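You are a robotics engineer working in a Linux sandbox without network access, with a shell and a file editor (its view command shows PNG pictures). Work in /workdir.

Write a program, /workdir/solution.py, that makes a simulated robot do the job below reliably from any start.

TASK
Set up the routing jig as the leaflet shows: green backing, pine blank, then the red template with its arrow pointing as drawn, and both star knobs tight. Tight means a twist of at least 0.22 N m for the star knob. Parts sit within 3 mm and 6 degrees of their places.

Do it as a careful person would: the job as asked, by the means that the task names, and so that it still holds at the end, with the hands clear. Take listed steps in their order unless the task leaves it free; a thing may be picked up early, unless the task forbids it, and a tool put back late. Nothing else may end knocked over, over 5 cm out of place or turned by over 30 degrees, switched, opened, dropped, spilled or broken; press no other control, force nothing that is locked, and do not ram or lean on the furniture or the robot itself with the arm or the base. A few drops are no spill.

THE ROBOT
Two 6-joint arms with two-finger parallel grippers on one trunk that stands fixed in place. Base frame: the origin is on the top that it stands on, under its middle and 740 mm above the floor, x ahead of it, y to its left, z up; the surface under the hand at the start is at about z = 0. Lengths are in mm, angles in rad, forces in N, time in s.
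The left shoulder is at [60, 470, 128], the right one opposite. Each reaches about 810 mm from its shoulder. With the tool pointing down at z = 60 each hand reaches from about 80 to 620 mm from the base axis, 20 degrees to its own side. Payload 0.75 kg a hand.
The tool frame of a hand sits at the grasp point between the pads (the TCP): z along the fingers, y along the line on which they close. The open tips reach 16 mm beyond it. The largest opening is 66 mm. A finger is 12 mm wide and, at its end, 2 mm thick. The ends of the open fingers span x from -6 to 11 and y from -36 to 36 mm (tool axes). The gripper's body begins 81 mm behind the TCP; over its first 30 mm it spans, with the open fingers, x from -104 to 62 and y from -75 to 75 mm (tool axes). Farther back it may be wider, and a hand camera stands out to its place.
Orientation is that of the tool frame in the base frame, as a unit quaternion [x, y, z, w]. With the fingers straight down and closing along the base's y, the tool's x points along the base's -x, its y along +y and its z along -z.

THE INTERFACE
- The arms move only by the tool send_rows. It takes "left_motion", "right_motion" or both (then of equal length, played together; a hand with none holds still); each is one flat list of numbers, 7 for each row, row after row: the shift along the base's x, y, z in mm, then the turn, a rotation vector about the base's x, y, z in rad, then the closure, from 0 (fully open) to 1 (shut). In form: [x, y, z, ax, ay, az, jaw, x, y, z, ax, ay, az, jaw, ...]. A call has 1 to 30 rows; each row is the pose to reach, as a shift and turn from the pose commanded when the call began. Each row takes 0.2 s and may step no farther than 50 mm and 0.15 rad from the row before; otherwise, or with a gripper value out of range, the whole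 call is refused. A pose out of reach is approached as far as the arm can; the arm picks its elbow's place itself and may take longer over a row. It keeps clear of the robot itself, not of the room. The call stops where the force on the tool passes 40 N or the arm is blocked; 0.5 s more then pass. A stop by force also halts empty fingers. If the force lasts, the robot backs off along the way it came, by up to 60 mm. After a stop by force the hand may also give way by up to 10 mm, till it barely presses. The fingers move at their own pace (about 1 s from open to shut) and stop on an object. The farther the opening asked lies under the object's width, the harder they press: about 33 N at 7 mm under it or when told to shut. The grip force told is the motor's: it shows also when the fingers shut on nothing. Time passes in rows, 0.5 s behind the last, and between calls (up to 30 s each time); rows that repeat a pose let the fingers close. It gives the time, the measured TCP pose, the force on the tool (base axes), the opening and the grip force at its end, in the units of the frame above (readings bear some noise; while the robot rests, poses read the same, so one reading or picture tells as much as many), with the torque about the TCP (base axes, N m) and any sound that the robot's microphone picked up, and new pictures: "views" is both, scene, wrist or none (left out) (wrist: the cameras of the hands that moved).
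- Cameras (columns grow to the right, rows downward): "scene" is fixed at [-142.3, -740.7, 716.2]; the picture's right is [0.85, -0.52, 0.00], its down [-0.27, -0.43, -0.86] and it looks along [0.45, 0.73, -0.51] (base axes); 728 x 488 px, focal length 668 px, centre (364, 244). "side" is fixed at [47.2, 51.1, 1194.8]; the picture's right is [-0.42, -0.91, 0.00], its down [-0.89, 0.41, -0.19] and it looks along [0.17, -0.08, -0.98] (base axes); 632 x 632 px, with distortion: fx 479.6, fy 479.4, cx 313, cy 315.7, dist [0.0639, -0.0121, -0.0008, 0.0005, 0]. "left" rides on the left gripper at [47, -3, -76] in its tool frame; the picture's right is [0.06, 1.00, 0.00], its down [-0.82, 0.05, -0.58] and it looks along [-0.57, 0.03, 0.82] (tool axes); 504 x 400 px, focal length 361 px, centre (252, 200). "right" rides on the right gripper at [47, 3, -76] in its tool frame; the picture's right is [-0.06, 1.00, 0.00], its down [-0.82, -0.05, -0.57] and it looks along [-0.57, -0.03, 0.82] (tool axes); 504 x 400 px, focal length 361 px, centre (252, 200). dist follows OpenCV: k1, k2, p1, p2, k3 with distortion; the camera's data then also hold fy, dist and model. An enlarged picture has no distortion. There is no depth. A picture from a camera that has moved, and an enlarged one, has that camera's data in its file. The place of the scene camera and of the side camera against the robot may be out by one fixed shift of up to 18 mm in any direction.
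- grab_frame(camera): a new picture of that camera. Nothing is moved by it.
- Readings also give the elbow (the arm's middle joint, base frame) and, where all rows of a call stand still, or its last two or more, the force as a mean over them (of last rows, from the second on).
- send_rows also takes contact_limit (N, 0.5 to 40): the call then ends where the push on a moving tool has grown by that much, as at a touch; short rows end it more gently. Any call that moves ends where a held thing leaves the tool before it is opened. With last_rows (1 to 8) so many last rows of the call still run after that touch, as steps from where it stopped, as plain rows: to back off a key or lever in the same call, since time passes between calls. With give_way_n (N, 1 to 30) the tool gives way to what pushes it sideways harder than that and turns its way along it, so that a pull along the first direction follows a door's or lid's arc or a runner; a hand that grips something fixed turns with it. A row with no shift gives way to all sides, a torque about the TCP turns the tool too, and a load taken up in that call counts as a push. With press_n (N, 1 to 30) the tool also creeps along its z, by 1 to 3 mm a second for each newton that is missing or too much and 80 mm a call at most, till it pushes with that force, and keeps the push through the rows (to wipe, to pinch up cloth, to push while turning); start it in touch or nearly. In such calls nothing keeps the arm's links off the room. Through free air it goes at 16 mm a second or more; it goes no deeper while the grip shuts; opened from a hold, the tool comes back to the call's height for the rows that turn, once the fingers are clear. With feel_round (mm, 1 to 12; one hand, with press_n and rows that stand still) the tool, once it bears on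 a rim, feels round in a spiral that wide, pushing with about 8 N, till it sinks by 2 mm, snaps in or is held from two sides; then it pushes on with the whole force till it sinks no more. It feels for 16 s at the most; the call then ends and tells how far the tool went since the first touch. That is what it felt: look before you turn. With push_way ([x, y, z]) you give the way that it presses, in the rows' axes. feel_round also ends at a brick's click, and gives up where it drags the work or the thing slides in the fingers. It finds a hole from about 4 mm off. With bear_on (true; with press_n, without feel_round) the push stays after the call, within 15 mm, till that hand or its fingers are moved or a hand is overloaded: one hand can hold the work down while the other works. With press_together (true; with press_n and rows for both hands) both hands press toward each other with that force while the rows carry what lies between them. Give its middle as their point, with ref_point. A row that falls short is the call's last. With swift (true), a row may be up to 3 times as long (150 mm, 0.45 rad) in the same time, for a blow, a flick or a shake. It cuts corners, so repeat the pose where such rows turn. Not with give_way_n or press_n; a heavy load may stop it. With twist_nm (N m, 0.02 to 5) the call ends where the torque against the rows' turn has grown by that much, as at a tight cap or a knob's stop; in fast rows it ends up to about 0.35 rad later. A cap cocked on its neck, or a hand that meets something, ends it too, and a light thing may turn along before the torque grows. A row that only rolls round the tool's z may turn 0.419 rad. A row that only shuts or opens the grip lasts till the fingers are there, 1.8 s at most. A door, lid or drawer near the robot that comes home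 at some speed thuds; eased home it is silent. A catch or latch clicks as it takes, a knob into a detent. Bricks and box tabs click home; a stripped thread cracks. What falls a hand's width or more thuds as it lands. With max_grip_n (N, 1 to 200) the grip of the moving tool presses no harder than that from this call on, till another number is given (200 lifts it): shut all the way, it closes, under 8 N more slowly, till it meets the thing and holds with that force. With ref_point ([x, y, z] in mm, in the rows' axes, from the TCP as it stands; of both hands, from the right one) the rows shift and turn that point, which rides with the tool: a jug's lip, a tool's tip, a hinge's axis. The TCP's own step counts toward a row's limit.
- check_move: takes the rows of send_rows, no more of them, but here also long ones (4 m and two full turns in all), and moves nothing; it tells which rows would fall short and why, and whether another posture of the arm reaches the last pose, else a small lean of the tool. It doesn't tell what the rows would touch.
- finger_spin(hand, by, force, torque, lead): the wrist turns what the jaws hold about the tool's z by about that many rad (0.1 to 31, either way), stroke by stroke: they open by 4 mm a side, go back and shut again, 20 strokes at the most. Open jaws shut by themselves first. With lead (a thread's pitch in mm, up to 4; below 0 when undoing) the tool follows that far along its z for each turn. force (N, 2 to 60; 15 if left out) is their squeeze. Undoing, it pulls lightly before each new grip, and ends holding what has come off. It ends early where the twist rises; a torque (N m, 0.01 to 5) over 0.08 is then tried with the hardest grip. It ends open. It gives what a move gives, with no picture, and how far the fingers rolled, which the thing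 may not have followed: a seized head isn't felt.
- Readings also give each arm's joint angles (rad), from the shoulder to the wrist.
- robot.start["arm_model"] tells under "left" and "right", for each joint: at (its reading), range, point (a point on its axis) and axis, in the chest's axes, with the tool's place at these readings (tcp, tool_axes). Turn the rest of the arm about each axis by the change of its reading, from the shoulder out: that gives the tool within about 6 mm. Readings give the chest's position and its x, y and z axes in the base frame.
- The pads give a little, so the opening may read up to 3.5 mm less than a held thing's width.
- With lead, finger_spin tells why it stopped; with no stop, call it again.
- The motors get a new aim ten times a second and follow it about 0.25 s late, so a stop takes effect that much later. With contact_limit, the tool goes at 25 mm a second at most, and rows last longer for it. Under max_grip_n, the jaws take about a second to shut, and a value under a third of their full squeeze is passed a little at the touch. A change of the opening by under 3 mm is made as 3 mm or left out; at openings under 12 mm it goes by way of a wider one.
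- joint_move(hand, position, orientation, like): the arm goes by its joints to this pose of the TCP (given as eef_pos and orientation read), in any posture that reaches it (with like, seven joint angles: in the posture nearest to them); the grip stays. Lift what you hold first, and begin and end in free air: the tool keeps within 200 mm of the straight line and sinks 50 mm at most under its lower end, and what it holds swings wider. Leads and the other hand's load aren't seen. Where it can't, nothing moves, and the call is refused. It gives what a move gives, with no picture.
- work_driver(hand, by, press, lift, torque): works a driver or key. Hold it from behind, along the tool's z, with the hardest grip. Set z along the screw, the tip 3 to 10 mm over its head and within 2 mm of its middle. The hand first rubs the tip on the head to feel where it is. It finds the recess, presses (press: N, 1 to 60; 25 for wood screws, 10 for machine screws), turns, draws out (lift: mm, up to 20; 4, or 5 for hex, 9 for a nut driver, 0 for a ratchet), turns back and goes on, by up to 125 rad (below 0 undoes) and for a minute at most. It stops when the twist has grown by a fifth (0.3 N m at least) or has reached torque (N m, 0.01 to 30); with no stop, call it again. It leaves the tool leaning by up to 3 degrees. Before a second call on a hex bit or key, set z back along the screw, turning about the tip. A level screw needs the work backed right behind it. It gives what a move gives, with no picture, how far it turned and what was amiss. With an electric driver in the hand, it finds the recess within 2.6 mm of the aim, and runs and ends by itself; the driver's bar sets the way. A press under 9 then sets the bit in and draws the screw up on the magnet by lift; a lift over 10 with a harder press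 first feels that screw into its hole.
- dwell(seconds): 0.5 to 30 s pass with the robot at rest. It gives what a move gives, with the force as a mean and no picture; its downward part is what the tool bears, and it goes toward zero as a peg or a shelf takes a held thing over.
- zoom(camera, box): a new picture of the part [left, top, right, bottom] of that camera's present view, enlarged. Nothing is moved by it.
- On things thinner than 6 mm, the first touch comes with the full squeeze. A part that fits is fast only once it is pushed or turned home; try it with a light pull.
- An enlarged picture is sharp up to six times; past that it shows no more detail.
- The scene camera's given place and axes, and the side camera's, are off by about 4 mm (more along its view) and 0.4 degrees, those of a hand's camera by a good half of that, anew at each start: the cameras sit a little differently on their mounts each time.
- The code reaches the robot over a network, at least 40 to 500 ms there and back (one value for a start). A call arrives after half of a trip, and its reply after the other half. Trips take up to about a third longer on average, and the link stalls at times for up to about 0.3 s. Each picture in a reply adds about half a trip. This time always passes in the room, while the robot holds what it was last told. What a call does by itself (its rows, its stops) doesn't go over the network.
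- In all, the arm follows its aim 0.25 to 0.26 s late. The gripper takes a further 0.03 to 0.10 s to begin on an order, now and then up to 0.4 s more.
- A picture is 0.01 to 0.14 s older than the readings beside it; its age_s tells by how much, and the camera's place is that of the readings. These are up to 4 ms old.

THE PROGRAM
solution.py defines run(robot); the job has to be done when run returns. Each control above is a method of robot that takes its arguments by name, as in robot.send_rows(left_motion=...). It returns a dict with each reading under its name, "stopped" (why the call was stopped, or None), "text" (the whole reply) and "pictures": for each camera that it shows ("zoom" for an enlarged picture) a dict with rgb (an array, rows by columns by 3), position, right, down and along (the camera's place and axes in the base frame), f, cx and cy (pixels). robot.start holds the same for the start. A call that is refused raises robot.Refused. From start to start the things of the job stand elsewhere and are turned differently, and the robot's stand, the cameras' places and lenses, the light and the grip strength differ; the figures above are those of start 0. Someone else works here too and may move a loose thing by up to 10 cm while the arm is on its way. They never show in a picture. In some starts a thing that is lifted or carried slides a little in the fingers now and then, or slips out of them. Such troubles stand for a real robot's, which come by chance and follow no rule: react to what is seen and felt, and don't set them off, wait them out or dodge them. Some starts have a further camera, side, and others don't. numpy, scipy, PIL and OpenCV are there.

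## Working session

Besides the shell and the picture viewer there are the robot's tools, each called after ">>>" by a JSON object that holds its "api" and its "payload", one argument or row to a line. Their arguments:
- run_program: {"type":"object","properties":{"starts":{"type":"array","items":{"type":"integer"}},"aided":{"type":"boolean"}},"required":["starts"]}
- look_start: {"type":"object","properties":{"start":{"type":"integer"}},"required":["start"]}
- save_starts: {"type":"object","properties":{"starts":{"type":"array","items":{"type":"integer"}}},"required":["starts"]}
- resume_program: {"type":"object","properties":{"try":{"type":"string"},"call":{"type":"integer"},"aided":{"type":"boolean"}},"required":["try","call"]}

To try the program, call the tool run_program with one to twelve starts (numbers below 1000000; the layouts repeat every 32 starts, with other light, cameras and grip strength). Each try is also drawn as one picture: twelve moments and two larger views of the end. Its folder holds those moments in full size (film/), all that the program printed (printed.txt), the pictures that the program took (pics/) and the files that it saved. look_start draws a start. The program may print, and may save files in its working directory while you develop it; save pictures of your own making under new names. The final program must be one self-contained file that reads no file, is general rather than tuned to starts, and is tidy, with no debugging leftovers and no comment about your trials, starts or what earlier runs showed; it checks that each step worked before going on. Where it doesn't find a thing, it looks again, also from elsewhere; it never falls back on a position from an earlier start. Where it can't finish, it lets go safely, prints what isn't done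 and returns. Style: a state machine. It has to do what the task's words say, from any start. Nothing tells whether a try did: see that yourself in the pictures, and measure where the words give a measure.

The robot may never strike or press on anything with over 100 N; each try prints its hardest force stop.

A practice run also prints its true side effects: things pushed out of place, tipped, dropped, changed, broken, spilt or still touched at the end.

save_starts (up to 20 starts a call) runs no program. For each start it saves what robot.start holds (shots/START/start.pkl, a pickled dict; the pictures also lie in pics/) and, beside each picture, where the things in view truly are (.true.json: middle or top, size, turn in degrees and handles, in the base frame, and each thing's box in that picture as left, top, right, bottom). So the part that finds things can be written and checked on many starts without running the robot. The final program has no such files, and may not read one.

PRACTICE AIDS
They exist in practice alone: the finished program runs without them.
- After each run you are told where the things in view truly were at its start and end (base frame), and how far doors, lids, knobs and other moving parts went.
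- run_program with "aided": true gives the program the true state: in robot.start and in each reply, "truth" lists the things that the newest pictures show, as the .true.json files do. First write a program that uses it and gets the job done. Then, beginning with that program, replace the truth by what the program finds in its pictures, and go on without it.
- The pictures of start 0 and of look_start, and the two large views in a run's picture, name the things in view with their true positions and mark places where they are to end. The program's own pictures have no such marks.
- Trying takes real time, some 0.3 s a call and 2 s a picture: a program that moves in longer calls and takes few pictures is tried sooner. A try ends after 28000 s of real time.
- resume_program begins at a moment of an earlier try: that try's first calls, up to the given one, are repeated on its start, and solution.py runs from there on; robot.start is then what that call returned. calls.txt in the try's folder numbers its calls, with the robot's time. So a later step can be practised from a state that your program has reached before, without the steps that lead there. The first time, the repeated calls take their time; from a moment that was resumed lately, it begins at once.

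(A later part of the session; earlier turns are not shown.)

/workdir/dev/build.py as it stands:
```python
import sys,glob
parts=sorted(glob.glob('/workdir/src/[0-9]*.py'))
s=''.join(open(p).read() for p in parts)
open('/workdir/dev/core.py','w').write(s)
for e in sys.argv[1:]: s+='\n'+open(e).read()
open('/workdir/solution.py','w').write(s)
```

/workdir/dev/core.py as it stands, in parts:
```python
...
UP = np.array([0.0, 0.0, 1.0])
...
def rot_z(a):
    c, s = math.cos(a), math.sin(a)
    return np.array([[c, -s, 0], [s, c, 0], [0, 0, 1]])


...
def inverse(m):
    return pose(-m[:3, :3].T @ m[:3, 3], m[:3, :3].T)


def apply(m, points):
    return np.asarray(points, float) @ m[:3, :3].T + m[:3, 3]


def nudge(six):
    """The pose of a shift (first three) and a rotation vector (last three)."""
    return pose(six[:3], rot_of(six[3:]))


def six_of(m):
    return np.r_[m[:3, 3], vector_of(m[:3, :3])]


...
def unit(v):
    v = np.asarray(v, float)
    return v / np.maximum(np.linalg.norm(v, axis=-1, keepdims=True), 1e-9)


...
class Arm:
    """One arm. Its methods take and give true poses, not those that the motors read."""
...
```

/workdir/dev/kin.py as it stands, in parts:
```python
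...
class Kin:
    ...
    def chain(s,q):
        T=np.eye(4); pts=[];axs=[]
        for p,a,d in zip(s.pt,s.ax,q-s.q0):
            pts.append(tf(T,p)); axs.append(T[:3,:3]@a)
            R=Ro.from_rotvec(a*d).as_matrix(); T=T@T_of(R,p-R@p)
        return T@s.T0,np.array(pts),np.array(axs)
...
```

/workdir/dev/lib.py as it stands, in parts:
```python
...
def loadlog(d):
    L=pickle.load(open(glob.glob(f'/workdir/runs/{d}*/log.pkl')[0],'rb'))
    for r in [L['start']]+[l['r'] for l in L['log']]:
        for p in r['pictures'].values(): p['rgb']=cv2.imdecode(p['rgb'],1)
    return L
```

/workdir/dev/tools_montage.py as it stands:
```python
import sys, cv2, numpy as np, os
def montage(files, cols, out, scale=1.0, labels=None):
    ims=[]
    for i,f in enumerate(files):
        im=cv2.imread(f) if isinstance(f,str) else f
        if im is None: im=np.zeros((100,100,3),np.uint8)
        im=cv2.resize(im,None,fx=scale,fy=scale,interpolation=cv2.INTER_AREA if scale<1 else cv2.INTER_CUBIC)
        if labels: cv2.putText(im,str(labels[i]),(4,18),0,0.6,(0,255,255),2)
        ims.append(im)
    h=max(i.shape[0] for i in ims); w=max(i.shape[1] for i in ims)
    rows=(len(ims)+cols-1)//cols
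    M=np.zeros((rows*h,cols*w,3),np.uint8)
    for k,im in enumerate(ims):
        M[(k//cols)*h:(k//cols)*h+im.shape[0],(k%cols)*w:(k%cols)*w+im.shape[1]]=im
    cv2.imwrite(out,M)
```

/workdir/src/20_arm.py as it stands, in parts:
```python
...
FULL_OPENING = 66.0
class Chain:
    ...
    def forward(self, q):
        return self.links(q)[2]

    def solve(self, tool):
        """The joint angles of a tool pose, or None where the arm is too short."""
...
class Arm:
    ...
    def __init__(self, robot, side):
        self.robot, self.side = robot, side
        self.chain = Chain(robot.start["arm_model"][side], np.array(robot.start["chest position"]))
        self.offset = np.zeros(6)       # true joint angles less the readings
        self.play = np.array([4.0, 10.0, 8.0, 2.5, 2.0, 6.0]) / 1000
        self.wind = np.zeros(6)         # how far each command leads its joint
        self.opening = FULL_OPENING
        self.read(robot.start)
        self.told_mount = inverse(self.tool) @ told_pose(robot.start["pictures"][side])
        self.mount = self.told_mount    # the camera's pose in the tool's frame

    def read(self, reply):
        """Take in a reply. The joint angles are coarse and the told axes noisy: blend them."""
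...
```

View /workdir/tmp/b.png

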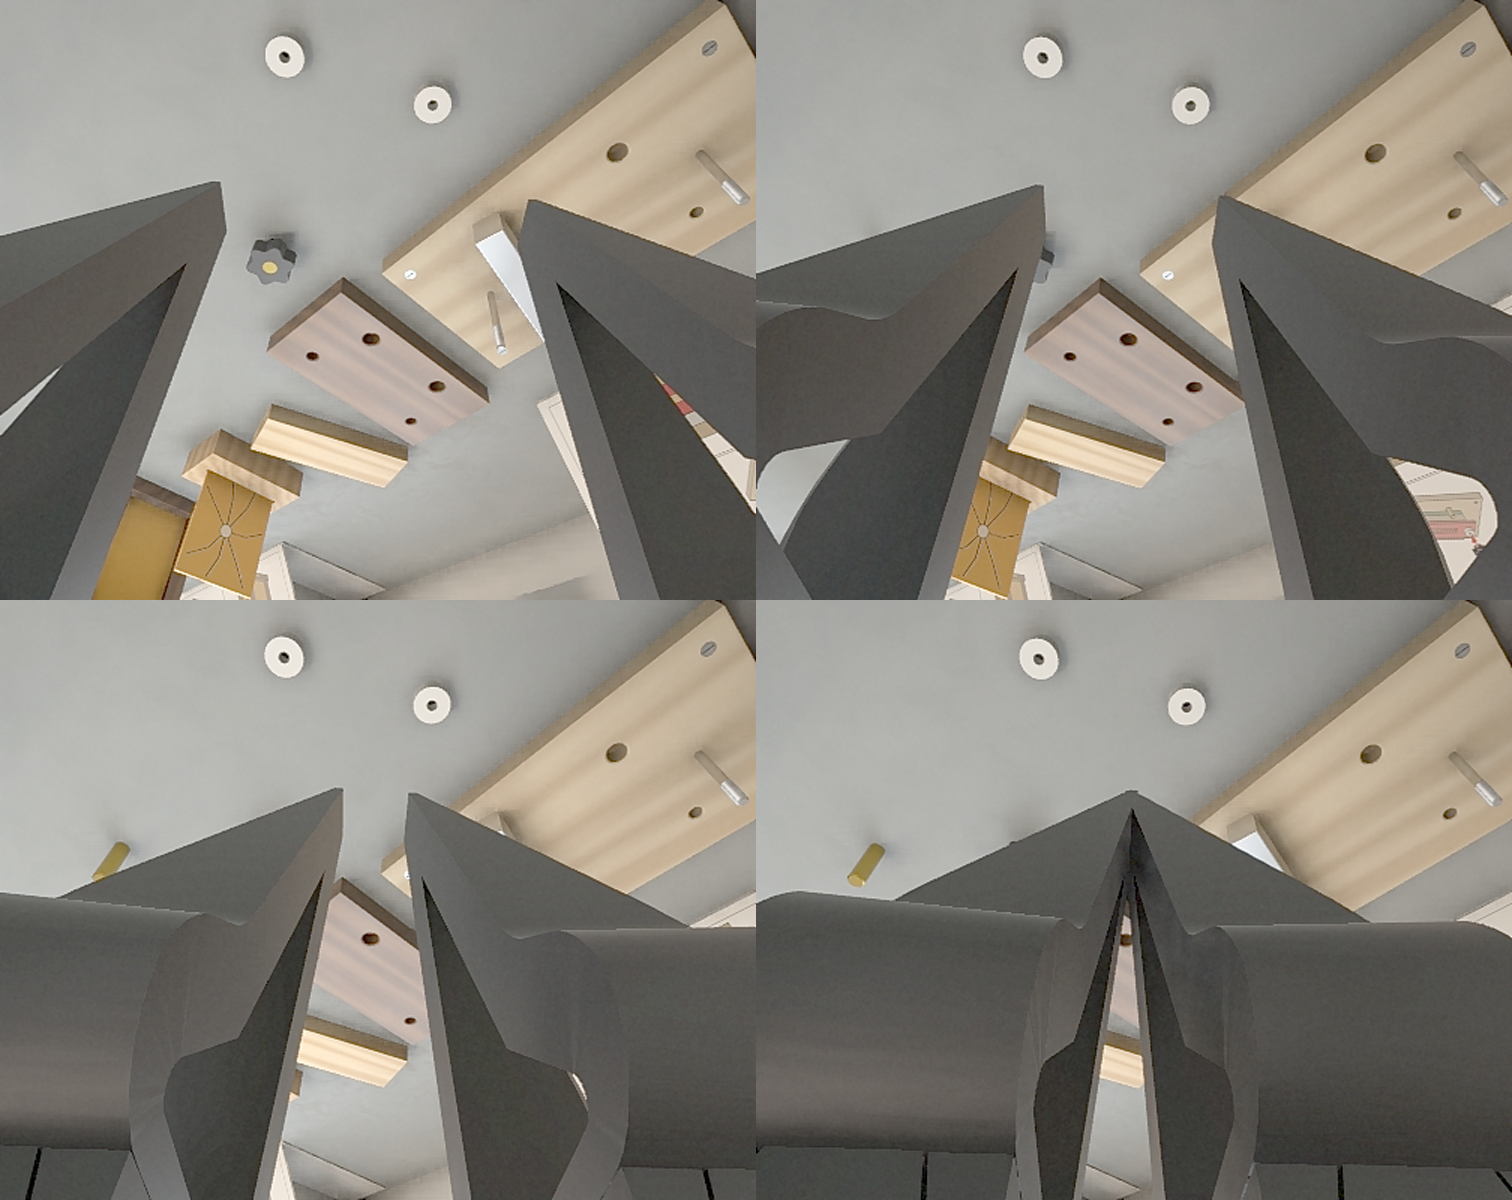

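```bash
cd /workdir/dev; cat > an5.py <<'EOF'
from lib import *; from core import *
from ef import search
class Fake: pass
np.set_printoptions(precision=2,suppress=True,linewidth=160)
for s in (10,7,3,26):
    L=loadlog('008_start%d'%s); r=Fake(); r.start=L['start']; a=Arm(r,'left')
    data=[(l['r']['left_grip_width'],l['r']['pictures']['left']) for l in L['log'] if l['tag']=='fingers'][:4]
    back=inverse(a.mount)
    def P(X): C=apply(back,X); return np.array([252,200])+360.7*C[...,:2]/C[...,2:]-.5
    def B(u,y): d=a.mount[:3,:3]@np.r_[(np.array(u)+.5-[252,200])/360.7,1]; o=a.mount[:3,3]; return o+d*(y-o[1])/d[1]
    if s==10:
        print(a.mount)
        for u in((146,121),(150,153),(64,399)): print(B(u,-28))
        for u in((352,134),(347,166),(408,399)): print(B(u,28))
        for u in((191,124),(192,155),(131,399)): print(B(u,-16))
        for u in((309,131),(304,161),(351,399)): print(B(u,16))
        # outer edge: planes
        def plane(u,v,y):
            o=a.mount[:3,3]; d=[a.mount[:3,:3]@np.r_[(np.array(k)+.5-[252,200])/360.7,1] for k in(u,v)]; n=unit(np.cross(*d)); return n,n@(o-[0,y,0])
        for pl in ([plane((146,121),(0,157),-28),plane((227,126),(42,196),-6),plane((250,127),(92,200),0)],[plane((352,134),(503,184),28),plane((274,129),(458,218),6),plane((254,127),(408,214),0)]):
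            for z in (16,0,-20,-40):
                A=np.array([n[:2] for n,d in pl]); b=np.array([d-n[2]*z for n,d in pl]); print(z,np.linalg.lstsq(A,b,rcond=None)[0])
EOF
python3 an5.py
```

```text
Traceback (most recent call last):
  File "/workdir/dev/an5.py", line 7, in <module>
    data=[(l['r']['left_grip_width'],l['r']['pictures']['left']) for l in L['log'] if l['tag']=='fingers'][:4]
                                     ~~~~~~~~~~~~~~~~~~^^^^^^^^
KeyError: 'left'
```

```bash
cd /workdir/dev; sed -i "s/if l\['tag'\]=='fingers'\]/if l['tag']=='fingers' and l['r']['pictures']]/" an5.py; python3 an5.py
```

```text
[[  0.06  -0.82  -0.57  46.6 ]
 [  1.     0.05   0.03  -2.29]
 [  0.    -0.57   0.82 -74.75]
 [  0.     0.     0.     1.  ]]
[  6.99 -28.    15.41]
[ -2.75 -28.    15.8 ]
[-13.01 -28.   -46.6 ]
[ 5.77 28.   17.52]
[-3.07 28.   15.17]
[-14.42  28.   -44.15]
[  7.22 -16.    14.64]
[ -1.87 -16.    14.38]
[ -6.38 -16.   -49.45]
[ 5.86 16.   17.65]
[-3.61 16.   17.7 ]
[ -7.97  16.   -47.66]
16 [ 6.56 -0.72]
0 [10.11 -7.2 ]
-20 [ 14.54 -15.31]
-40 [ 18.97 -23.42]
16 [5.38 3.26]
0 [9.85 7.64]
-20 [15.45 13.12]
-40 [21.05 18.6 ]
```

```bash
cd /workdir/dev; python3 -c "
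from lib import *
ims=[]
for s in (14,10,3,26,24):
    L=loadlog('008_start%d'%s)
    v=[p['rgb'][...,::-1] for l in L['log'] if l['tag']=='view' for p in l['r']['pictures'].values()]
    ims+=[v[i] for i in (0,4,6,8,10)]
montage(ims,5,'../tmp/a.png',0.72)
"
```

```text
(no output)
```

View /workdir/tmp/a.png

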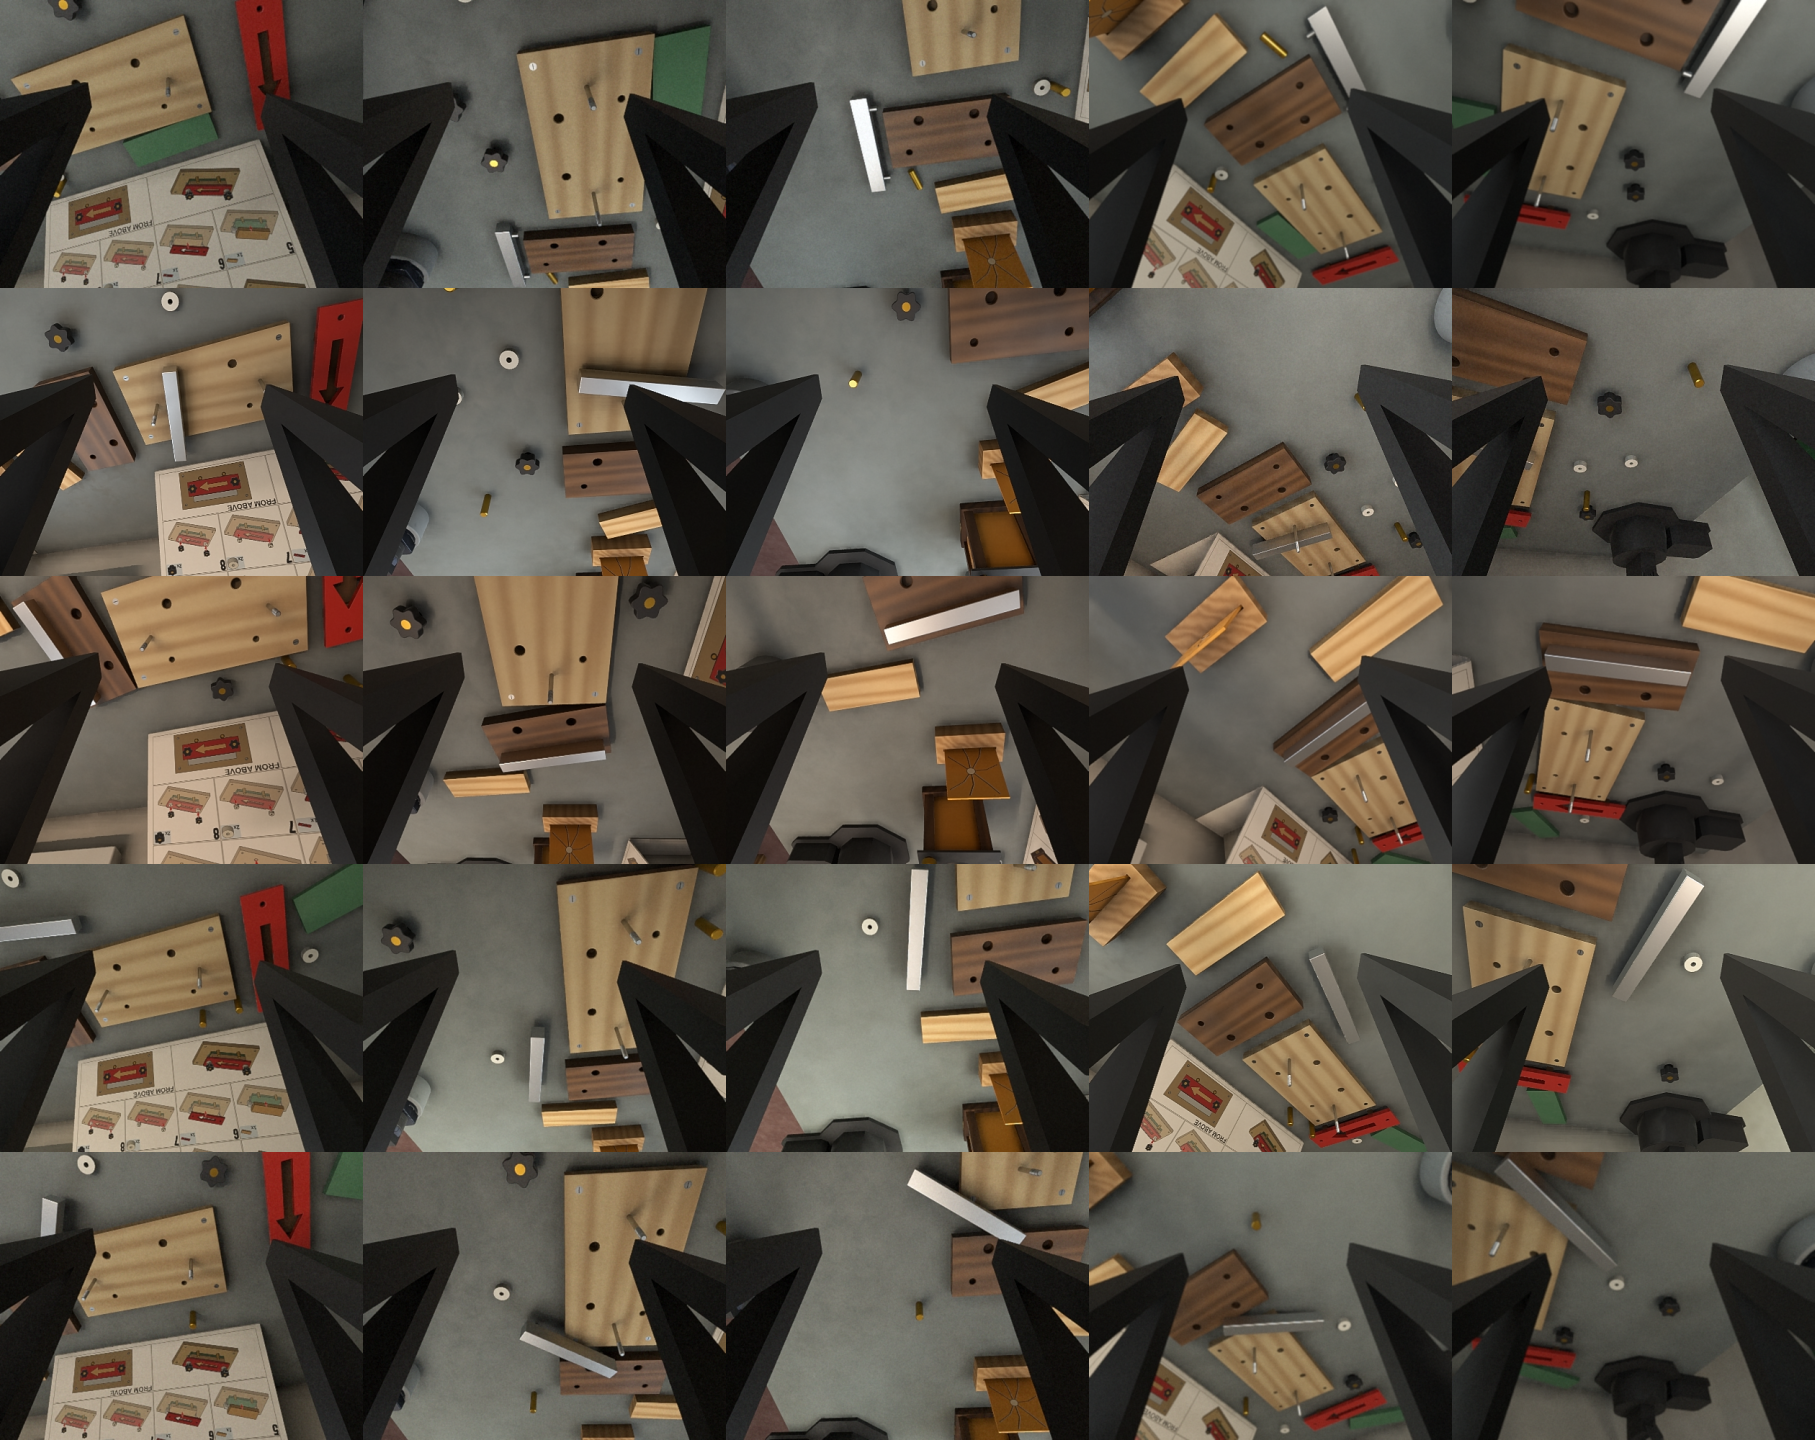

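```bash
cd /workdir; cat > src/30_view.py <<'EOF'

# ----------------------------------------------------------------------------
# Pictures, and fitting a thing's edges to them.
# ----------------------------------------------------------------------------

def finger_hulls(opening):
    """The corners of both fingers and of their carriers, in the tool's frame."""
    finger = np.array([[6.8, 0, 16.4], [6.8, 2.4, 16.4], [-3, 0, 16.4], [-3, 2.4, 16.4],
                       [25, 0, -52], [25, 26, -52], [-12, 0, -52], [-12, 26, -52]])
    carrier = np.array([[x, y, z] for x, z in ((23, -40), (0, -40), (-12, -52)) for y in (8, 90)])
    return [(hull + [0, opening / 2, 0]) * [1, way, 1] for hull in (finger, carrier) for way in (1, -1)]


def sample(image, pixels):
    """The image's values at an array of (column, row) places."""
    flat = pixels.reshape(-1, pixels.shape[-2], 2).astype(np.float32)
    values = cv2.remap(image, flat, None, cv2.INTER_LINEAR, borderMode=cv2.BORDER_REPLICATE)
    return values.reshape(pixels.shape[:-1] + image.shape[2:])


def tints(rgb):
    """Lightness, redness and yellowness, as logarithms."""
    r, g, b = np.moveaxis(np.log(rgb + 6.0), -1, 0)
    return np.stack([(r + g + b) / 3, r - g, g - b], -1)


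class View:
    """A hand camera's picture and the joint readings at which it was taken."""

    def __init__(self, arm, picture):
        self.arm, self.q = arm, arm.q
        self.f, self.centre = picture["f"], np.array([picture["cx"], picture["cy"]]) - 0.5
        self.rgb = cv2.GaussianBlur(picture["rgb"].astype(np.float32), (0, 0), 0.7)
        self.free = np.ones(self.rgb.shape[:2], np.uint8)
        self.free = self.without([apply(self.tool, hull) for hull in finger_hulls(arm.width)], 5)
        self.grey = self.bench_tint() if arm.grey is None else arm.grey

    @property
    def tool(self):
        return self.arm.chain.forward(self.q + self.arm.offset)

    @property
    def pose(self):
        return self.tool @ self.arm.mount

    def bench_tint(self):
        """The commonest dull colour of the picture."""
        values = tints(self.rgb[::4, ::4][self.free[::4, ::4] > 0])
        values = values[np.abs(values[:, 1:]).max(1) < 0.22]
        grey = np.median(values, axis=0)
        for _ in range(5):
            near = np.argsort(np.abs((values - grey) * [0.1, 1, 1]).sum(1))
            grey = np.median(values[near[:len(near) // 2 + 1]], axis=0)
        return grey

    def tint(self, rgb):
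        """The tints of colours against that of the bench."""
        return tints(rgb) - self.grey

    def project(self, points, camera=None):
        seen = apply(inverse(self.pose if camera is None else camera), points)
        return self.centre + self.f * seen[..., :2] / np.maximum(seen[..., 2:], 1.0)

    def at_height(self, pixels, height):
        """Where the rays through pixels meet a level plane."""
        camera = self.pose
        flat = (np.asarray(pixels, float) - self.centre) / self.f
        rays = flat @ camera[:3, :2].T + camera[:3, 2]
        return camera[:3, 3] + rays * (height - camera[2, 3]) / np.minimum(rays[..., 2:], -0.05)

    def without(self, hulls, margin=2):
        """The mask of free pixels, less those that convex things hide."""
        free, camera = self.free.copy(), self.pose
        for hull in hulls:
            ahead = hull[apply(inverse(camera), hull)[:, 2] > 5]
            if len(ahead) > 2:
                outline = cv2.convexHull(np.round(self.project(ahead, camera)).astype(np.int32))
                cv2.fillConvexPoly(free, outline, 0)
                cv2.polylines(free, [outline], True, 0, 2 * margin)
        return free

    def shows(self, pixels, free=None):
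        free = self.free if free is None else free
        u, v = np.moveaxis(np.round(pixels).astype(int), -1, 0)
        rows, columns = free.shape
        inside = (u > 2) & (u < columns - 3) & (v > 2) & (v < rows - 3)
        return inside & (free[v.clip(0, rows - 1), u.clip(0, columns - 1)] > 0)


OUTLINE, CREASE, HOLE = range(3)


class Prism:
    """A flat outline, given as points and outward normals, drawn out along z."""

    def __init__(self, outline, low, high, frame=None):
        self.points, self.normals = outline
        self.low, self.high = low, high
        self.frame = np.eye(4) if frame is None else frame
        self.hull = apply(self.frame, np.vstack([self.points + UP * low, self.points + UP * high]))

    def edges(self, eye):
        """Points, directions, outward ways and kinds of the edges that an eye sees."""
        eye = apply(inverse(self.frame), eye)
        facing = ((eye - self.points) * self.normals).sum(1) > 0
        along, parts = np.cross(UP, self.normals), []
        for z, way in ((self.high, 1), (self.low, -1)):
            cap = (eye[2] - z) * way > 0
            seen = facing | cap
            parts.append((self.points[seen] + UP * z, along[seen],
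                          self.normals[seen] if cap else np.tile(UP * way, (seen.sum(), 1)),
                          np.where(facing & cap, CREASE, OUTLINE)[seen]))
        heights = np.arange(self.low + 1.5, self.high - 1, 2.0)
        for i in np.flatnonzero(facing != np.roll(facing, 1)):
            corner = (self.points[i] + self.points[i - 1]) / 2
            ways = np.tile([UP, self.normals[i] + self.normals[i - 1]], (len(heights), 1, 1))
            parts.append((corner + heights[:, None] * UP, ways[:, 0], ways[:, 1], np.full(len(heights), OUTLINE)))
        points, along, out, kinds = map(np.concatenate, zip(*parts))
        turn = self.frame[:3, :3].T
        return apply(self.frame, points), along @ turn, out @ turn, kinds


class Mark:
    """An outline on the face at height z: a hole's rim, or the border of another colour."""

    def __init__(self, outline, z, kind=HOLE, way=1):
        self.points, self.normals = outline
        self.z, self.kind, self.way = z, kind, way

    def edges(self, eye):
        count = len(self.points) if (eye[2] - self.z) * self.way > 0 else 0
        return (self.points[:count] + UP * self.z, np.cross(UP, self.normals[:count]),
                self.normals[:count], np.full(count, self.kind))


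def circle(radius, x=0.0, y=0.0, count=32):
    angles = np.arange(count) * 2 * math.pi / count
    normals = np.c_[np.cos(angles), np.sin(angles), np.zeros(count)]
    return radius * normals + [x, y, 0], normals


def polygon(corners, step=4.0):
    """Points along the sides of a polygon whose corners run anticlockwise."""
    corners = np.c_[corners, np.zeros(len(corners))]
    points, normals = [], []
    for a, b in zip(corners, np.roll(corners, -1, 0)):
        count = max(6, round(np.linalg.norm(b - a) / step))
        points.append(np.linspace(a, b, count))
        normals.append(np.tile(unit(np.cross(b - a, UP)), (count, 1)))
    return np.vstack(points), np.vstack(normals)


def rectangle(length, width, step=4.0):
    return polygon(np.array([[1, 1], [-1, 1], [-1, -1], [1, -1]]) * [length / 2, width / 2], step)


class Edges:
    """For each visible edge point of a thing, the colour steps found across it in one view."""

    def __init__(self, kind, place, view, free, spread, widest):
        camera = view.pose
        eye = apply(inverse(place), camera[:3, 3])
        points, along, out, kinds = map(np.concatenate, zip(*[e.edges(eye) for e in kind.edges]))
        to_image = inverse(place) @ camera
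        pixels = view.project(points, to_image)
        seen = view.shows(pixels, free)
        self.total, self.count = len(points), int(seen.sum())
        if not self.count:
            return
        points, along, out, kinds, pixels = (v[seen] for v in (points, along, out, kinds, pixels))
        tangent = view.project(points + 0.05 * along, to_image) - pixels
        self.weight = np.clip(np.linalg.norm(tangent, axis=1) / 0.05, 0.2, 1.0)
        tangent = unit(tangent)
        normal = tangent[:, ::-1] * [1, -1]
        normal *= np.where((normal * (view.project(points + 0.05 * out, to_image) - pixels)).sum(1) < 0, -1, 1)[:, None]
        moves = np.array([view.project(points + 0.01 * axis, to_image) - pixels for axis in np.eye(3)])
        slope = (moves * normal).sum(2).T / 0.01
        self.slope = np.c_[slope, np.cross(points, slope)]
        self.doubt = np.sqrt(((self.slope @ spread) * self.slope).sum(1))
        reach = int(np.clip(2.5 * self.doubt.max() + 2, 3, widest))
        steps = np.arange(-reach - 3, reach + 3.1, 0.5)
        line = pixels[:, None] + steps[:, None] * normal[:, None]
        colours = sum(sample(view.rgb, line + k * tangent[:, None]) for k in (-1.2, 0, 1.2)) / 3
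        step = colours[:, 7:-5] - colours[:, 5:-7]
        height = np.linalg.norm(step, axis=2)
        inner, outer = colours[:, 1:-11], colours[:, 11:-1]
        like_in, like_out = kind.likeness(view.tint(inner)), kind.likeness(view.tint(outer))
        fitting = np.choose(kinds[:, None], [(0.15 + 0.85 * like_in) * (1 - 0.6 * like_out),
                                             0.1 + 0.4 * np.maximum(like_in, like_out),
                                             (0.2 + 0.8 * like_out) * (step.sum(2) > 0)])
        contrast = height / (0.05 * colours[:, 6:-6].sum(2) / 3 + 4)
        value = (fitting * contrast ** 2 / (1 + contrast ** 2) * view.shows(line[:, 6:-6], free))[:, 1:-1]
        before, top, after = height[:, :-2], height[:, 1:-1], height[:, 2:]
        value *= (top >= before) & (top > after)
        exact = steps[7:-7] + 0.25 * (after - before) / np.maximum(2 * top - before - after, 1e-6)
        best = np.argsort(-value, axis=1)[:, :5]
        self.offsets = np.take_along_axis(exact, best, 1)
        self.values = np.take_along_axis(value, best, 1)
        self.pixels, self.normal, self.kinds = pixels, normal, kinds


class Fit:
    """The pose at which a thing's edges best match some views, near an expected pose.

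    spread is the covariance of that pose, as a shift and turn in the thing's own frame.
    """

    def __init__(self, kind, expected, spread, views, hulls=(), tries=24, widest=30):
        self.pose, self.support, self.seen = expected, 0.0, 0.0
        self.information = np.zeros((6, 6))
        masks = [view.without(hulls) for view in views]
        prior, doubt = np.linalg.inv(spread), spread
        draws = np.random.default_rng(0).standard_normal((tries, 6)) @ np.linalg.cholesky(spread).T
        for scale in (1.0, 0.3, 0.05):
            self.edges = [Edges(kind, self.pose, view, free, doubt * scale ** 2, widest)
                          for view, free in zip(views, masks)]
            found = [e for e in self.edges if e.count]
            if sum(e.count for e in found) < 12:
                self.support = self.seen = 0.0
                return
            slope, offsets, values, weight, wide = (
                np.concatenate([getattr(e, name) for e in found])
                for name in ("slope", "offsets", "values", "weight", "doubt"))
            here = six_of(inverse(expected) @ self.pose)
            moves = np.vstack([np.zeros(6), draws[:int(tries * scale ** 2)] * scale])
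            for width in np.geomspace(max(min(np.median(wide), widest / 2) * 0.6, 0.8), 0.6, 9):
                misses = offsets - (moves @ slope.T)[..., None]
                share = values * np.exp(-0.5 * (misses / width) ** 2)
                match = share.sum(2)
                share *= (weight / (match + 0.08))[..., None] / (width ** 2 + 0.3)
                information = np.einsum("tn,ni,nj->tij", share.sum(2), slope, slope, optimize=True)
                pull = (share * misses).sum(2) @ slope - (moves + here) @ prior
                moves += np.linalg.solve(information + prior, pull[..., None])[..., 0]
            score = np.log1p(match / 0.15) @ weight / 2 - 0.5 * (((moves + here) @ prior) * (moves + here)).sum(1)
            best = int(np.argmax(score))
            self.pose = self.pose @ nudge(moves[best])
        self.information = information[best]
        self.spread = np.linalg.inv(self.information + prior)
        self.support = float(np.average(match[best] > 0.12, weights=weight))
        self.seen = sum(e.count / e.total for e in found)
        self.score = float(score[best])


def spread_of(*deviations):
    """A covariance from three deviations in mm and three in degrees."""
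    return np.diag(np.r_[deviations[:3], np.radians(deviations[3:])] ** 2)
EOF
cat > src/40_things.py <<'EOF'

# ----------------------------------------------------------------------------
# The things of the job. A thing's frame is at the middle of its top face.
# ----------------------------------------------------------------------------

def rise(value, low, high):
    return np.clip((value - low) / (high - low), 0, 1)


def pale_wood(t):
    return rise(t[..., 1] + t[..., 2], 0.25, 0.45) * rise(t[..., 2] - t[..., 1], -0.05, 0.08)


class Kind:
    def __init__(self, name, size, likeness, edges):
        self.name, self.size, self.likeness, self.edges = name, np.array(size, float), likeness, edges


BASE_HEIGHT = 18.0
PIN_HOLES = [(38.4, 60.0), (38.4, -60.0)]
PEG_HOLES = [(-35.2, 45.0), (-35.2, -45.0)]
STUDS = [(0.0, 80.0), (0.0, -80.0)]
BASE = Kind("base", (140, 250, 18), pale_wood,
            [Prism(rectangle(140, 250, 6), -18, 0)]
            + [Mark(circle(4.25, *hole, 20), -0.6) for hole in PIN_HOLES]
            + [Mark(circle(6.3, *hole, 24), -0.6) for hole in PEG_HOLES])
EOF
sed -i 's/        self.opening = FULL_OPENING\n        self.read/XX/' src/20_arm.py
python3 - <<'EOF'
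p='/workdir/src/20_arm.py'; s=open(p).read()
s=s.replace("        self.opening = FULL_OPENING\n        self.read(robot.start)","        self.opening = FULL_OPENING\n        self.grey = None                # the bench's colour in this hand's camera\n        self.read(robot.start)")
open(p,'w').write(s)
EOF
python3 dev/build.py
cat >> dev/lib.py <<'EOF'
class Fake: pass
def replay(d,tags=('view',)):
    import core
    L=loadlog(d); r=Fake(); r.start=L['start']; arms={h:core.Arm(r,h) for h in('left','right')}; V=[]
    for l in L['log']:
        if 'left_eef_pos' in l['r']:
            for a in arms.values(): a.read(l['r'])
        if tags is None or l['tag'] in tags:
            for h,p in l['r']['pictures'].items():
                if h=='zoom': h=l['args']['camera']
                if h in arms and not l['r'].get('stopped'): v=core.View(arms[h],p); v.raw=p['rgb']; v.tag=l['tag']; v.reply=l['r']; V.append(v)
    return arms,V
def draw(view,fits,k=1,im=None):
    import core
    if im is None:
        im=view.raw[...,::-1].copy(); im[view.free==0]=im[view.free==0]//2+np.uint8([60,0,0])
        im=cv2.resize(im,None,fx=k,fy=k,interpolation=cv2.INTER_CUBIC)
    for kind,T in fits:
        e=core.Edges(kind,T,view,view.free,np.eye(6)*1e-9,3)
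        if not e.count: continue
        m=(e.values*np.exp(-.5*(e.offsets/.6)**2)).sum(1)
        for u,ok in zip(e.pixels,m>.12): cv2.circle(im,(int((u[0]+.5)*k),int((u[1]+.5)*k)),0 if k<2 else 1,(0,255,0) if ok else (255,0,255),-1)
    return im
np.set_printoptions(precision=2,suppress=True,linewidth=170)
EOF
cat > dev/an6.py <<'EOF'
from lib import *; from core import *
import time
arms,V=replay('008_start7')
ims=[]
for v in V:
    t=time.time(); f=Fit(BASE,pose([348,195,18]),spread_of(15,15,10,3,3,3),[v],widest=40)
    print(v.grey,round(f.support,2),round(f.seen,2),six_of(f.pose)[:3],np.degrees(six_of(f.pose)[3:]),round(time.time()-t,2))
    ims.append(draw(v,[(BASE,f.pose)]))
montage(ims[:12],4,'../tmp/a.png',0.9)
EOF
cd dev; python3 an6.py
```

```text
[4.44 0.02 0.1 ] 0.92 0.93 [337.9  201.95  11.68] [ 2.07 -0.68 -3.12] 0.03
[4.53 0.01 0.11] 0.97 0.42 [324.79 212.21   3.38] [ 2.26 -0.09 -2.88] 0.01
[4.6  0.01 0.1 ] 1.0 0.47 [340.95 202.94  12.39] [ 1.98 -0.61 -3.44] 0.01
[4.57 0.01 0.1 ] 0.98 0.69 [335.63 216.18   8.7 ] [ 2.71  0.2  -2.83] 0.02
[4.7  0.01 0.09] 0.96 0.95 [332.03 204.17  10.39] [ 2.19 -0.4  -3.55] 0.03
[4.66 0.   0.09] 0.82 0.31 [352.97 201.94  20.7 ] [ 1.89 -2.37 -2.98] 0.01
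[4.86 0.   0.09] 0.92 0.21 [350.5  200.69  17.6 ] [ 1.47 -2.14 -2.81] 0.01
[4.81 0.03 0.1 ] 0.86 1.0 [316.4  191.14  14.35] [-0.19  2.53  1.47] 0.03
[4.79 0.03 0.1 ] 0.0 0.0 [348. 195.  18.] [0. 0. 0.] 0.0
[4.71 0.03 0.1 ] 0.9 0.71 [322.75 188.92  20.67] [0.07 2.41 1.69] 0.02
[4.83 0.03 0.1 ] 0.64 0.26 [319.92 192.57  20.92] [-0.79  2.54  1.49] 0.01
[4.73 0.03 0.1 ] 0.85 0.81 [327.22 190.92  16.39] [-0.09  1.85  1.42] 0.02
```

View /workdir/tmp/a.png

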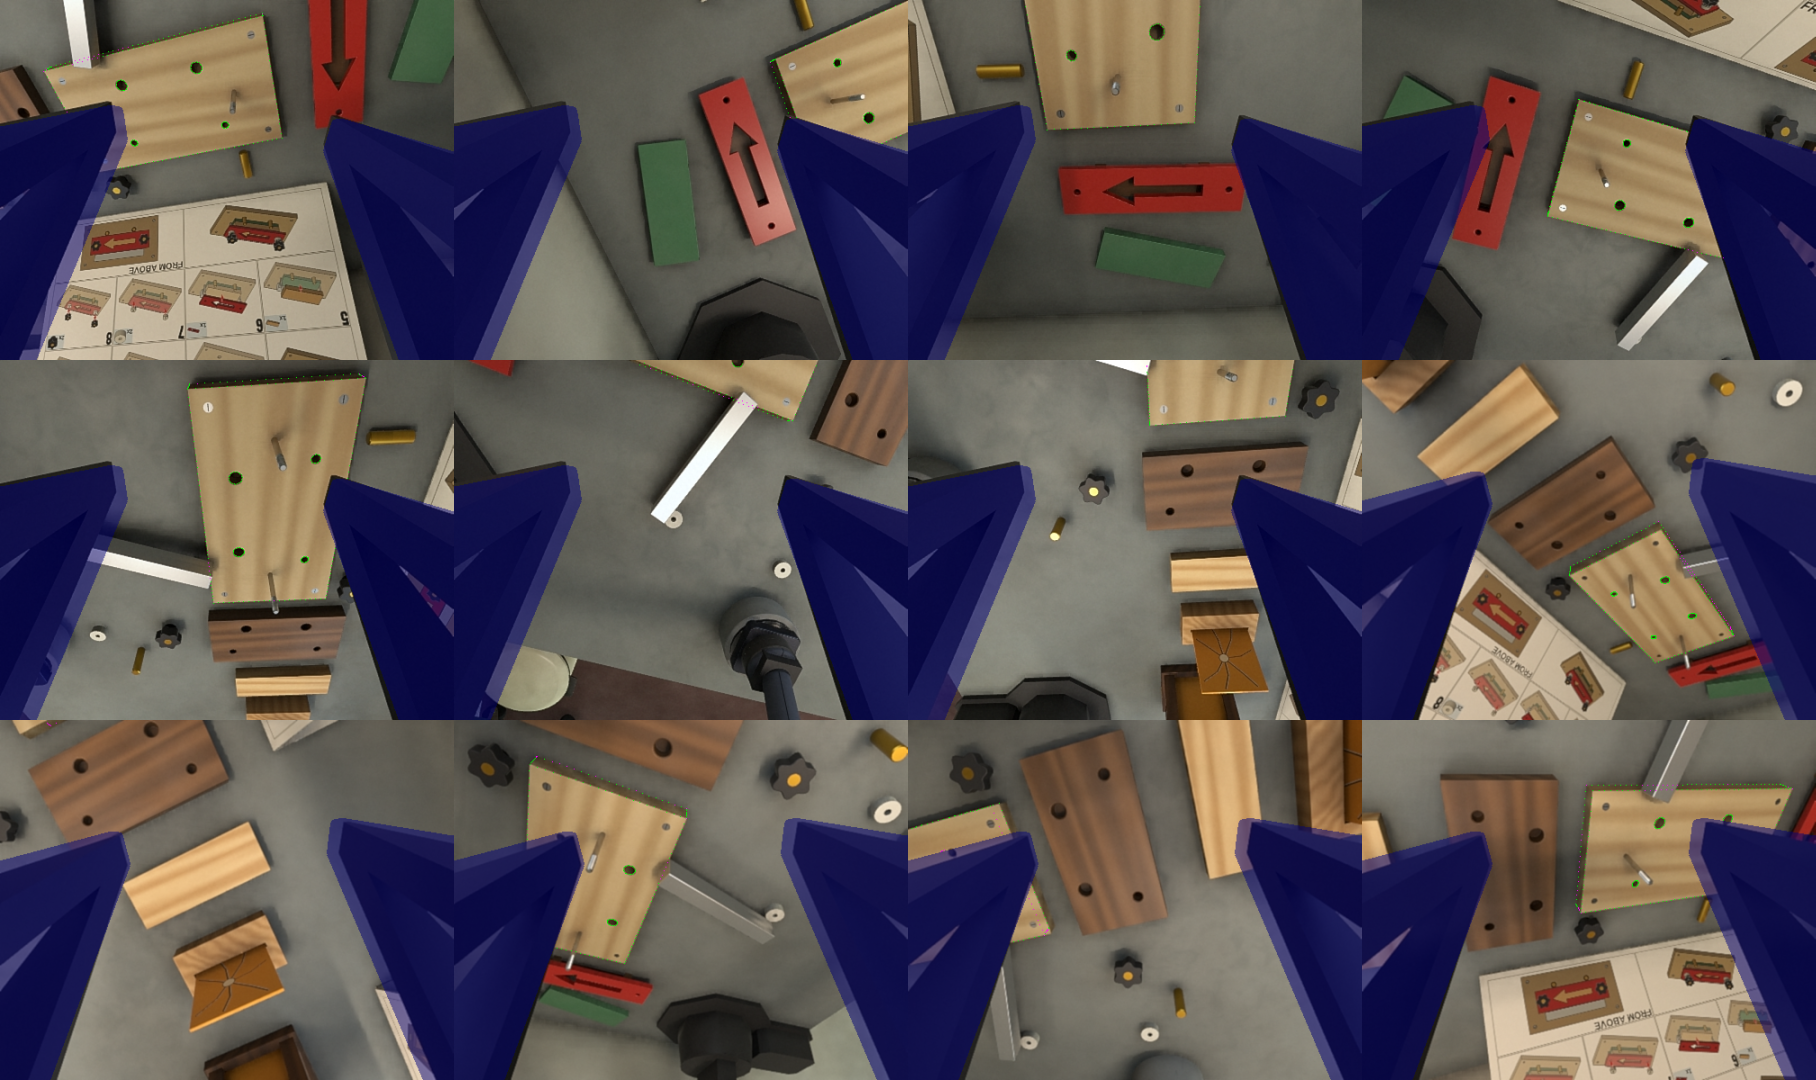

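```bash
cd /workdir; cat > src/50_find.py <<'EOF'

# ----------------------------------------------------------------------------
# Finding the base, and calibrating the arms on it.
# ----------------------------------------------------------------------------

CELL = 2.0
BENCH = np.stack(np.meshgrid(np.arange(-60, 660, CELL), np.arange(-300, 720, CELL)), -1)


def overhead(views, height, value):
    """The mean over views of some value of their pixels, on a level plane; and how many saw it."""
    points = np.dstack([BENCH, np.full(BENCH.shape[:2], height)])
    total, count = np.zeros((2,) + BENCH.shape[:2], np.float32)
    for view in views:
        pixels = view.project(points)
        seen = view.shows(pixels) & (np.linalg.norm(points - view.pose[:3, 3], axis=2) < 750)
        total += seen * sample(value(view).astype(np.float32), pixels)
        count += seen
    return total / np.maximum(count, 1), count


def stencil(length, width, yaw, rim):
    """A filter that takes the mean inside a turned rectangle, less the mean in a rim round it."""
    half = int(math.hypot(length + 2 * rim, width + 2 * rim) / 2 / CELL) + 1
    x, y = np.meshgrid(*[np.arange(-half, half + 1) * CELL] * 2)
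    c, s = math.cos(yaw), math.sin(yaw)
    outside = np.maximum(np.abs(c * x + s * y) - length / 2, np.abs(c * y - s * x) - width / 2)
    inner, outer = outside < 0, (outside > 0) & (outside < rim)
    return (inner / inner.sum() - outer / outer.sum()).astype(np.float32)


def best_rectangles(image, length, width, yaws, count, rim=10.0):
    """The places and turns at which a rectangle stands out best in an overhead image."""
    scores = np.array([cv2.filter2D(image, -1, stencil(length, width, yaw, rim)) for yaw in yaws])
    best, turn = scores.max(0), scores.argmax(0)
    rows, columns = np.nonzero(best == cv2.dilate(best, np.ones((15, 15))))
    order = np.argsort(-best[rows, columns])[:count]
    return [(best[r, c], BENCH[r, c], yaws[turn[r, c]]) for r, c in zip(rows[order], columns[order])]


def carried(m):
    """Turns a small shift and turn in a child frame m into the same in its parent."""
    r, (x, y, z) = m[:3, :3], m[:3, 3]
    cross = np.array([[0, -z, y], [z, 0, -x], [-y, x, 0]])
    return np.block([[r, cross @ r], [np.zeros((3, 3)), r]])


class Calibration:
    """The joints' offsets, the cameras' mounts and the base's place, from sightings of the base."""

    DOUBT = np.r_[np.tile([0.04] * 6 + [1.5] * 3 + [0.005] * 3, 2), 25, 25, 0.005]
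    JITTER = spread_of(0.15, 0.15, 0.15, 0.05, 0.05, 0.05)

    def __init__(self, arms, place):
        self.arms, self.first_place = arms, place
        self.values, self.spread = np.zeros(27), np.diag(self.DOUBT ** 2)
        self.sightings = {}
        self.adopt(self.values)

    def adopt(self, values):
        for arm, own in zip(self.arms, (values[:12], values[12:24])):
            arm.offset, arm.mount = own[:6].copy(), arm.told_mount @ nudge(own[6:])
        self.base = pose([*(self.first_place + values[24:26]), BASE_HEIGHT], rot_z(values[26]))

    def jitter(self, view):
        """How much one view's own reading errors blur the base's pose."""
        carry = carried(inverse(self.base) @ view.tool)
        return carry @ self.JITTER @ carry.T

    def slopes(self, views):
        """How the base, as each view should see it, moves with each value."""
        back = [inverse(self.base) @ view.pose for view in views]
        slopes = np.zeros((len(views), 6, 27))
        for i, step in enumerate(np.diag(self.DOUBT) * 0.01):
            self.adopt(self.values + step)
            for k, view in enumerate(views):
                if i > 23 or view.arm is self.arms[i // 12]:
                    slopes[k, :, i] = six_of(back[k] @ inverse(view.pose) @ self.base) / step[i]
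        self.adopt(self.values)
        return slopes

    def sight(self, view, hulls=()):
        """Fit the base in a view, and keep the result if it is a good one."""
        slope = self.slopes([view])[0]
        spread = 2 * slope @ self.spread @ slope.T + 9 * self.jitter(view)
        fit = Fit(BASE, self.base, spread, [view], hulls, tries=60, widest=45)
        self.sightings.pop(view, None)
        if fit.seen > 0.15 and fit.support > 0.6:
            blurred = np.linalg.solve(np.eye(6) + fit.information @ self.jitter(view), fit.information)
            self.sightings[view] = (inverse(fit.pose) @ view.pose, (blurred + blurred.T) / 2)
        return fit

    def misfit(self, view):
        seen, information = self.sightings[view]
        miss = six_of(seen @ inverse(view.pose) @ self.base)
        return miss, miss @ information @ miss

    def solve(self, rounds=4):
        views = list(self.sightings)
        for turn in range(rounds):
            normal, pull = np.diag(self.DOUBT ** -2.0), -self.values / self.DOUBT ** 2
            for view, slope in zip(views, self.slopes(views)):
                miss, size = self.misfit(view)
                trust = 1.0 if turn == 0 and rounds > 1 else 1 / (1 + size / 30)
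                weighted = trust * slope.T @ self.sightings[view][1]
                normal += weighted @ slope
                pull -= weighted @ miss
            self.spread = np.linalg.inv(normal)
            self.values = self.values + self.spread @ pull
            self.adopt(self.values)

    def learn(self, views):
        """Take in views, those that show most of the base first."""
        def share(view):
            return view.shows(view.project(apply(self.base, BASE.edges[0].hull))).mean()

        for view in sorted(views, key=share, reverse=True):
            self.sight(view)
            self.solve()
        for view in views:
            self.sight(view)
        self.solve()


def rough_base(views):
    wood, _ = overhead(views, BASE_HEIGHT, lambda view: pale_wood(view.tint(view.rgb)))
    return best_rectangles(wood, 140, 250, [0.0], 1, rim=25)[0][:2]
EOF
python3 dev/build.py
cat >> dev/lib.py <<'EOF'
def calibrated(d,tags=('view',)):
    import core
    arms,V=replay(d,tags); S=[v for v in V if v.tag=='view']
    for a in arms.values():
        g=[v.grey for v in S if v.arm is a]
        if g:
            g=np.median(g,0)
            for v in V:
                if v.arm is a: v.grey=g
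    L=[v for v in S if v.arm.side=='left']
    sc,p=core.rough_base(L); C=core.Calibration([arms['left'],arms['right']],p); C.learn(L); C.learn([v for v in S if v.arm.side=='right'])
    return C,arms,V
EOF
cat > dev/an6.py <<'EOF'
from lib import *; from core import *
import time
for s in (7,14,10,3,26,24):
    t=time.time(); C,arms,V=calibrated('008_start%d'%s)
    print(s,C.first_place,C.base[:2,3],round(np.degrees(C.values[26]),2),round(time.time()-t,1))
    sd=np.sqrt(np.diag(C.spread))
    for k in (0,12): print('  ',np.degrees(C.values[k:k+6]),C.values[k+6:k+9],np.degrees(C.values[k+9:k+12]),'sd',np.degrees(sd[k:k+6]),sd[k+6:k+9])
    print('  ',[(round(C.misfit(v)[1]) if v in C.sightings else None) for v in V],[round(float(np.linalg.norm(C.misfit(v)[0][:2])),1) for v in C.sightings])
EOF
cd dev; python3 an6.py
```

```text
7 [ 340. -300.] [ 352.51 -249.38] -0.01 0.8
   [0. 0. 0. 0. 0. 0.] [0. 0. 0.] [0. 0. 0.] sd [2.29 2.29 2.29 2.29 2.29 2.29] [1.5 1.5 1.5]
   [-1.09 -8.38 -6.55  4.31 -5.1   2.36] [ 0.17  0.03 -0.07] [-0.04 -0.11 -0.04] sd [1.57 1.87 1.93 1.81 1.81 1.39] [1.5 1.5 1.5]
   [None, None, None, None, None, None, None, None, None, None, 5, None] [0.9]
14 [ 366. -254.] [ 366.66 -272.03] 0.02 0.8
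   [ 0.26 -0.56 -0.07 -2.58 -0.83 -0.89] [-0.01 -0.09  0.01] [0.03 0.01 0.03] sd [1.62 1.69 1.71 1.01 1.78 1.88] [1.5 1.5 1.5]
   [0. 0. 0. 0. 0. 0.] [0. 0. 0.] [0. 0. 0.] sd [2.29 2.29 2.29 2.29 2.29 2.29] [1.5 1.5 1.5]
   [None, None, None, None, 0, None, None, None, None, None, None, None] [1.2]
10 [392. 304.] [386.82 292.05] -0.34 1.4
   [-0.26 -0.19  0.04  1.55  0.19  0.42] [-0.11 -1.02 -1.78] [-0.06  0.07  0.05] sd [0.25 0.16 0.24 0.07 0.18 0.32] [0.48 0.66 0.83]
   [-1.67  0.25 -0.43  2.73  3.62 -1.4 ] [-0.35  1.39  0.75] [-0.22  0.13  0.08] sd [0.19 0.43 0.82 0.17 0.61 0.39] [1.02 0.92 1.14]
   [3, 1, 1, 0, 1, None, None, 1, 1, None, 0, None, 0] [0.3, 0.3, 0.0, 0.0, 0.2, 0.3, 0.1, 0.1, 0.3]
3 [312. 324.] [285.97 291.52] 0.21 1.5
   [-2.27 -0.28 -0.03  6.    0.77  0.35] [-1.39  1.67  0.91] [-0.17  0.07  0.1 ] sd [0.23 0.14 0.18 0.06 0.13 0.31] [0.47 0.59 0.65]
   [ 0.58 -0.54  1.29 -0.76 -1.42  3.8 ] [-0.73  0.69 -0.16] [-0.07 -0.03  0.08] sd [0.14 0.32 0.62 0.13 0.43 0.38] [0.74 0.73 1.05]
   [1, 1, 1, 0, 1, 0, None, 1, 0, None, 0, None, 0] [0.2, 0.0, 0.1, 0.1, 0.2, 0.1, 0.1, 0.3, 0.2, 0.1]
26 [390. 218.] [389.68 191.4 ] -0.2 1.4
   [-0.5  -0.29 -0.09  2.39 -0.7  -0.3 ] [ 0.91 -0.81 -4.83] [-0.13  0.05  0.01] sd [0.13 0.15 0.19 0.07 0.14 0.3 ] [0.48 0.66 0.76]
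   [ 0.5   0.38 -0.07 -2.88  0.54  3.77] [ 0.73 -1.72  2.02] [-0.13  0.03  0.06] sd [0.09 0.2  0.37 0.1  0.29 0.31] [0.57 0.63 0.8 ]
   [2, 1, 0, 1, 3, None, 0, 1, None, 2, 1, 0] [0.4, 0.1, 0.1, 0.2, 0.4, 0.2, 0.2, 0.4, 0.4, 0.2]
24 [392. 202.] [384.81 193.96] 0.17 1.3
   [-0.83 -0.2   0.26  2.25  0.69  2.87] [0.51 2.37 0.67] [ 0.03 -0.12 -0.16] sd [0.23 0.14 0.19 0.07 0.14 0.3 ] [0.47 0.64 0.76]
   [-1.13 -1.19  1.25  3.38  0.13 -2.45] [-0.01 -3.22 -3.46] [0.   0.08 0.01] sd [0.21 0.38 0.59 0.17 0.32 0.47] [0.98 0.91 1.1 ]
   [6, 2, 3, 1, 3, None, 0, 4, None, None, 1, 2] [0.7, 0.4, 0.4, 0.3, 0.2, 0.0, 0.4, 0.4, 0.5]
```

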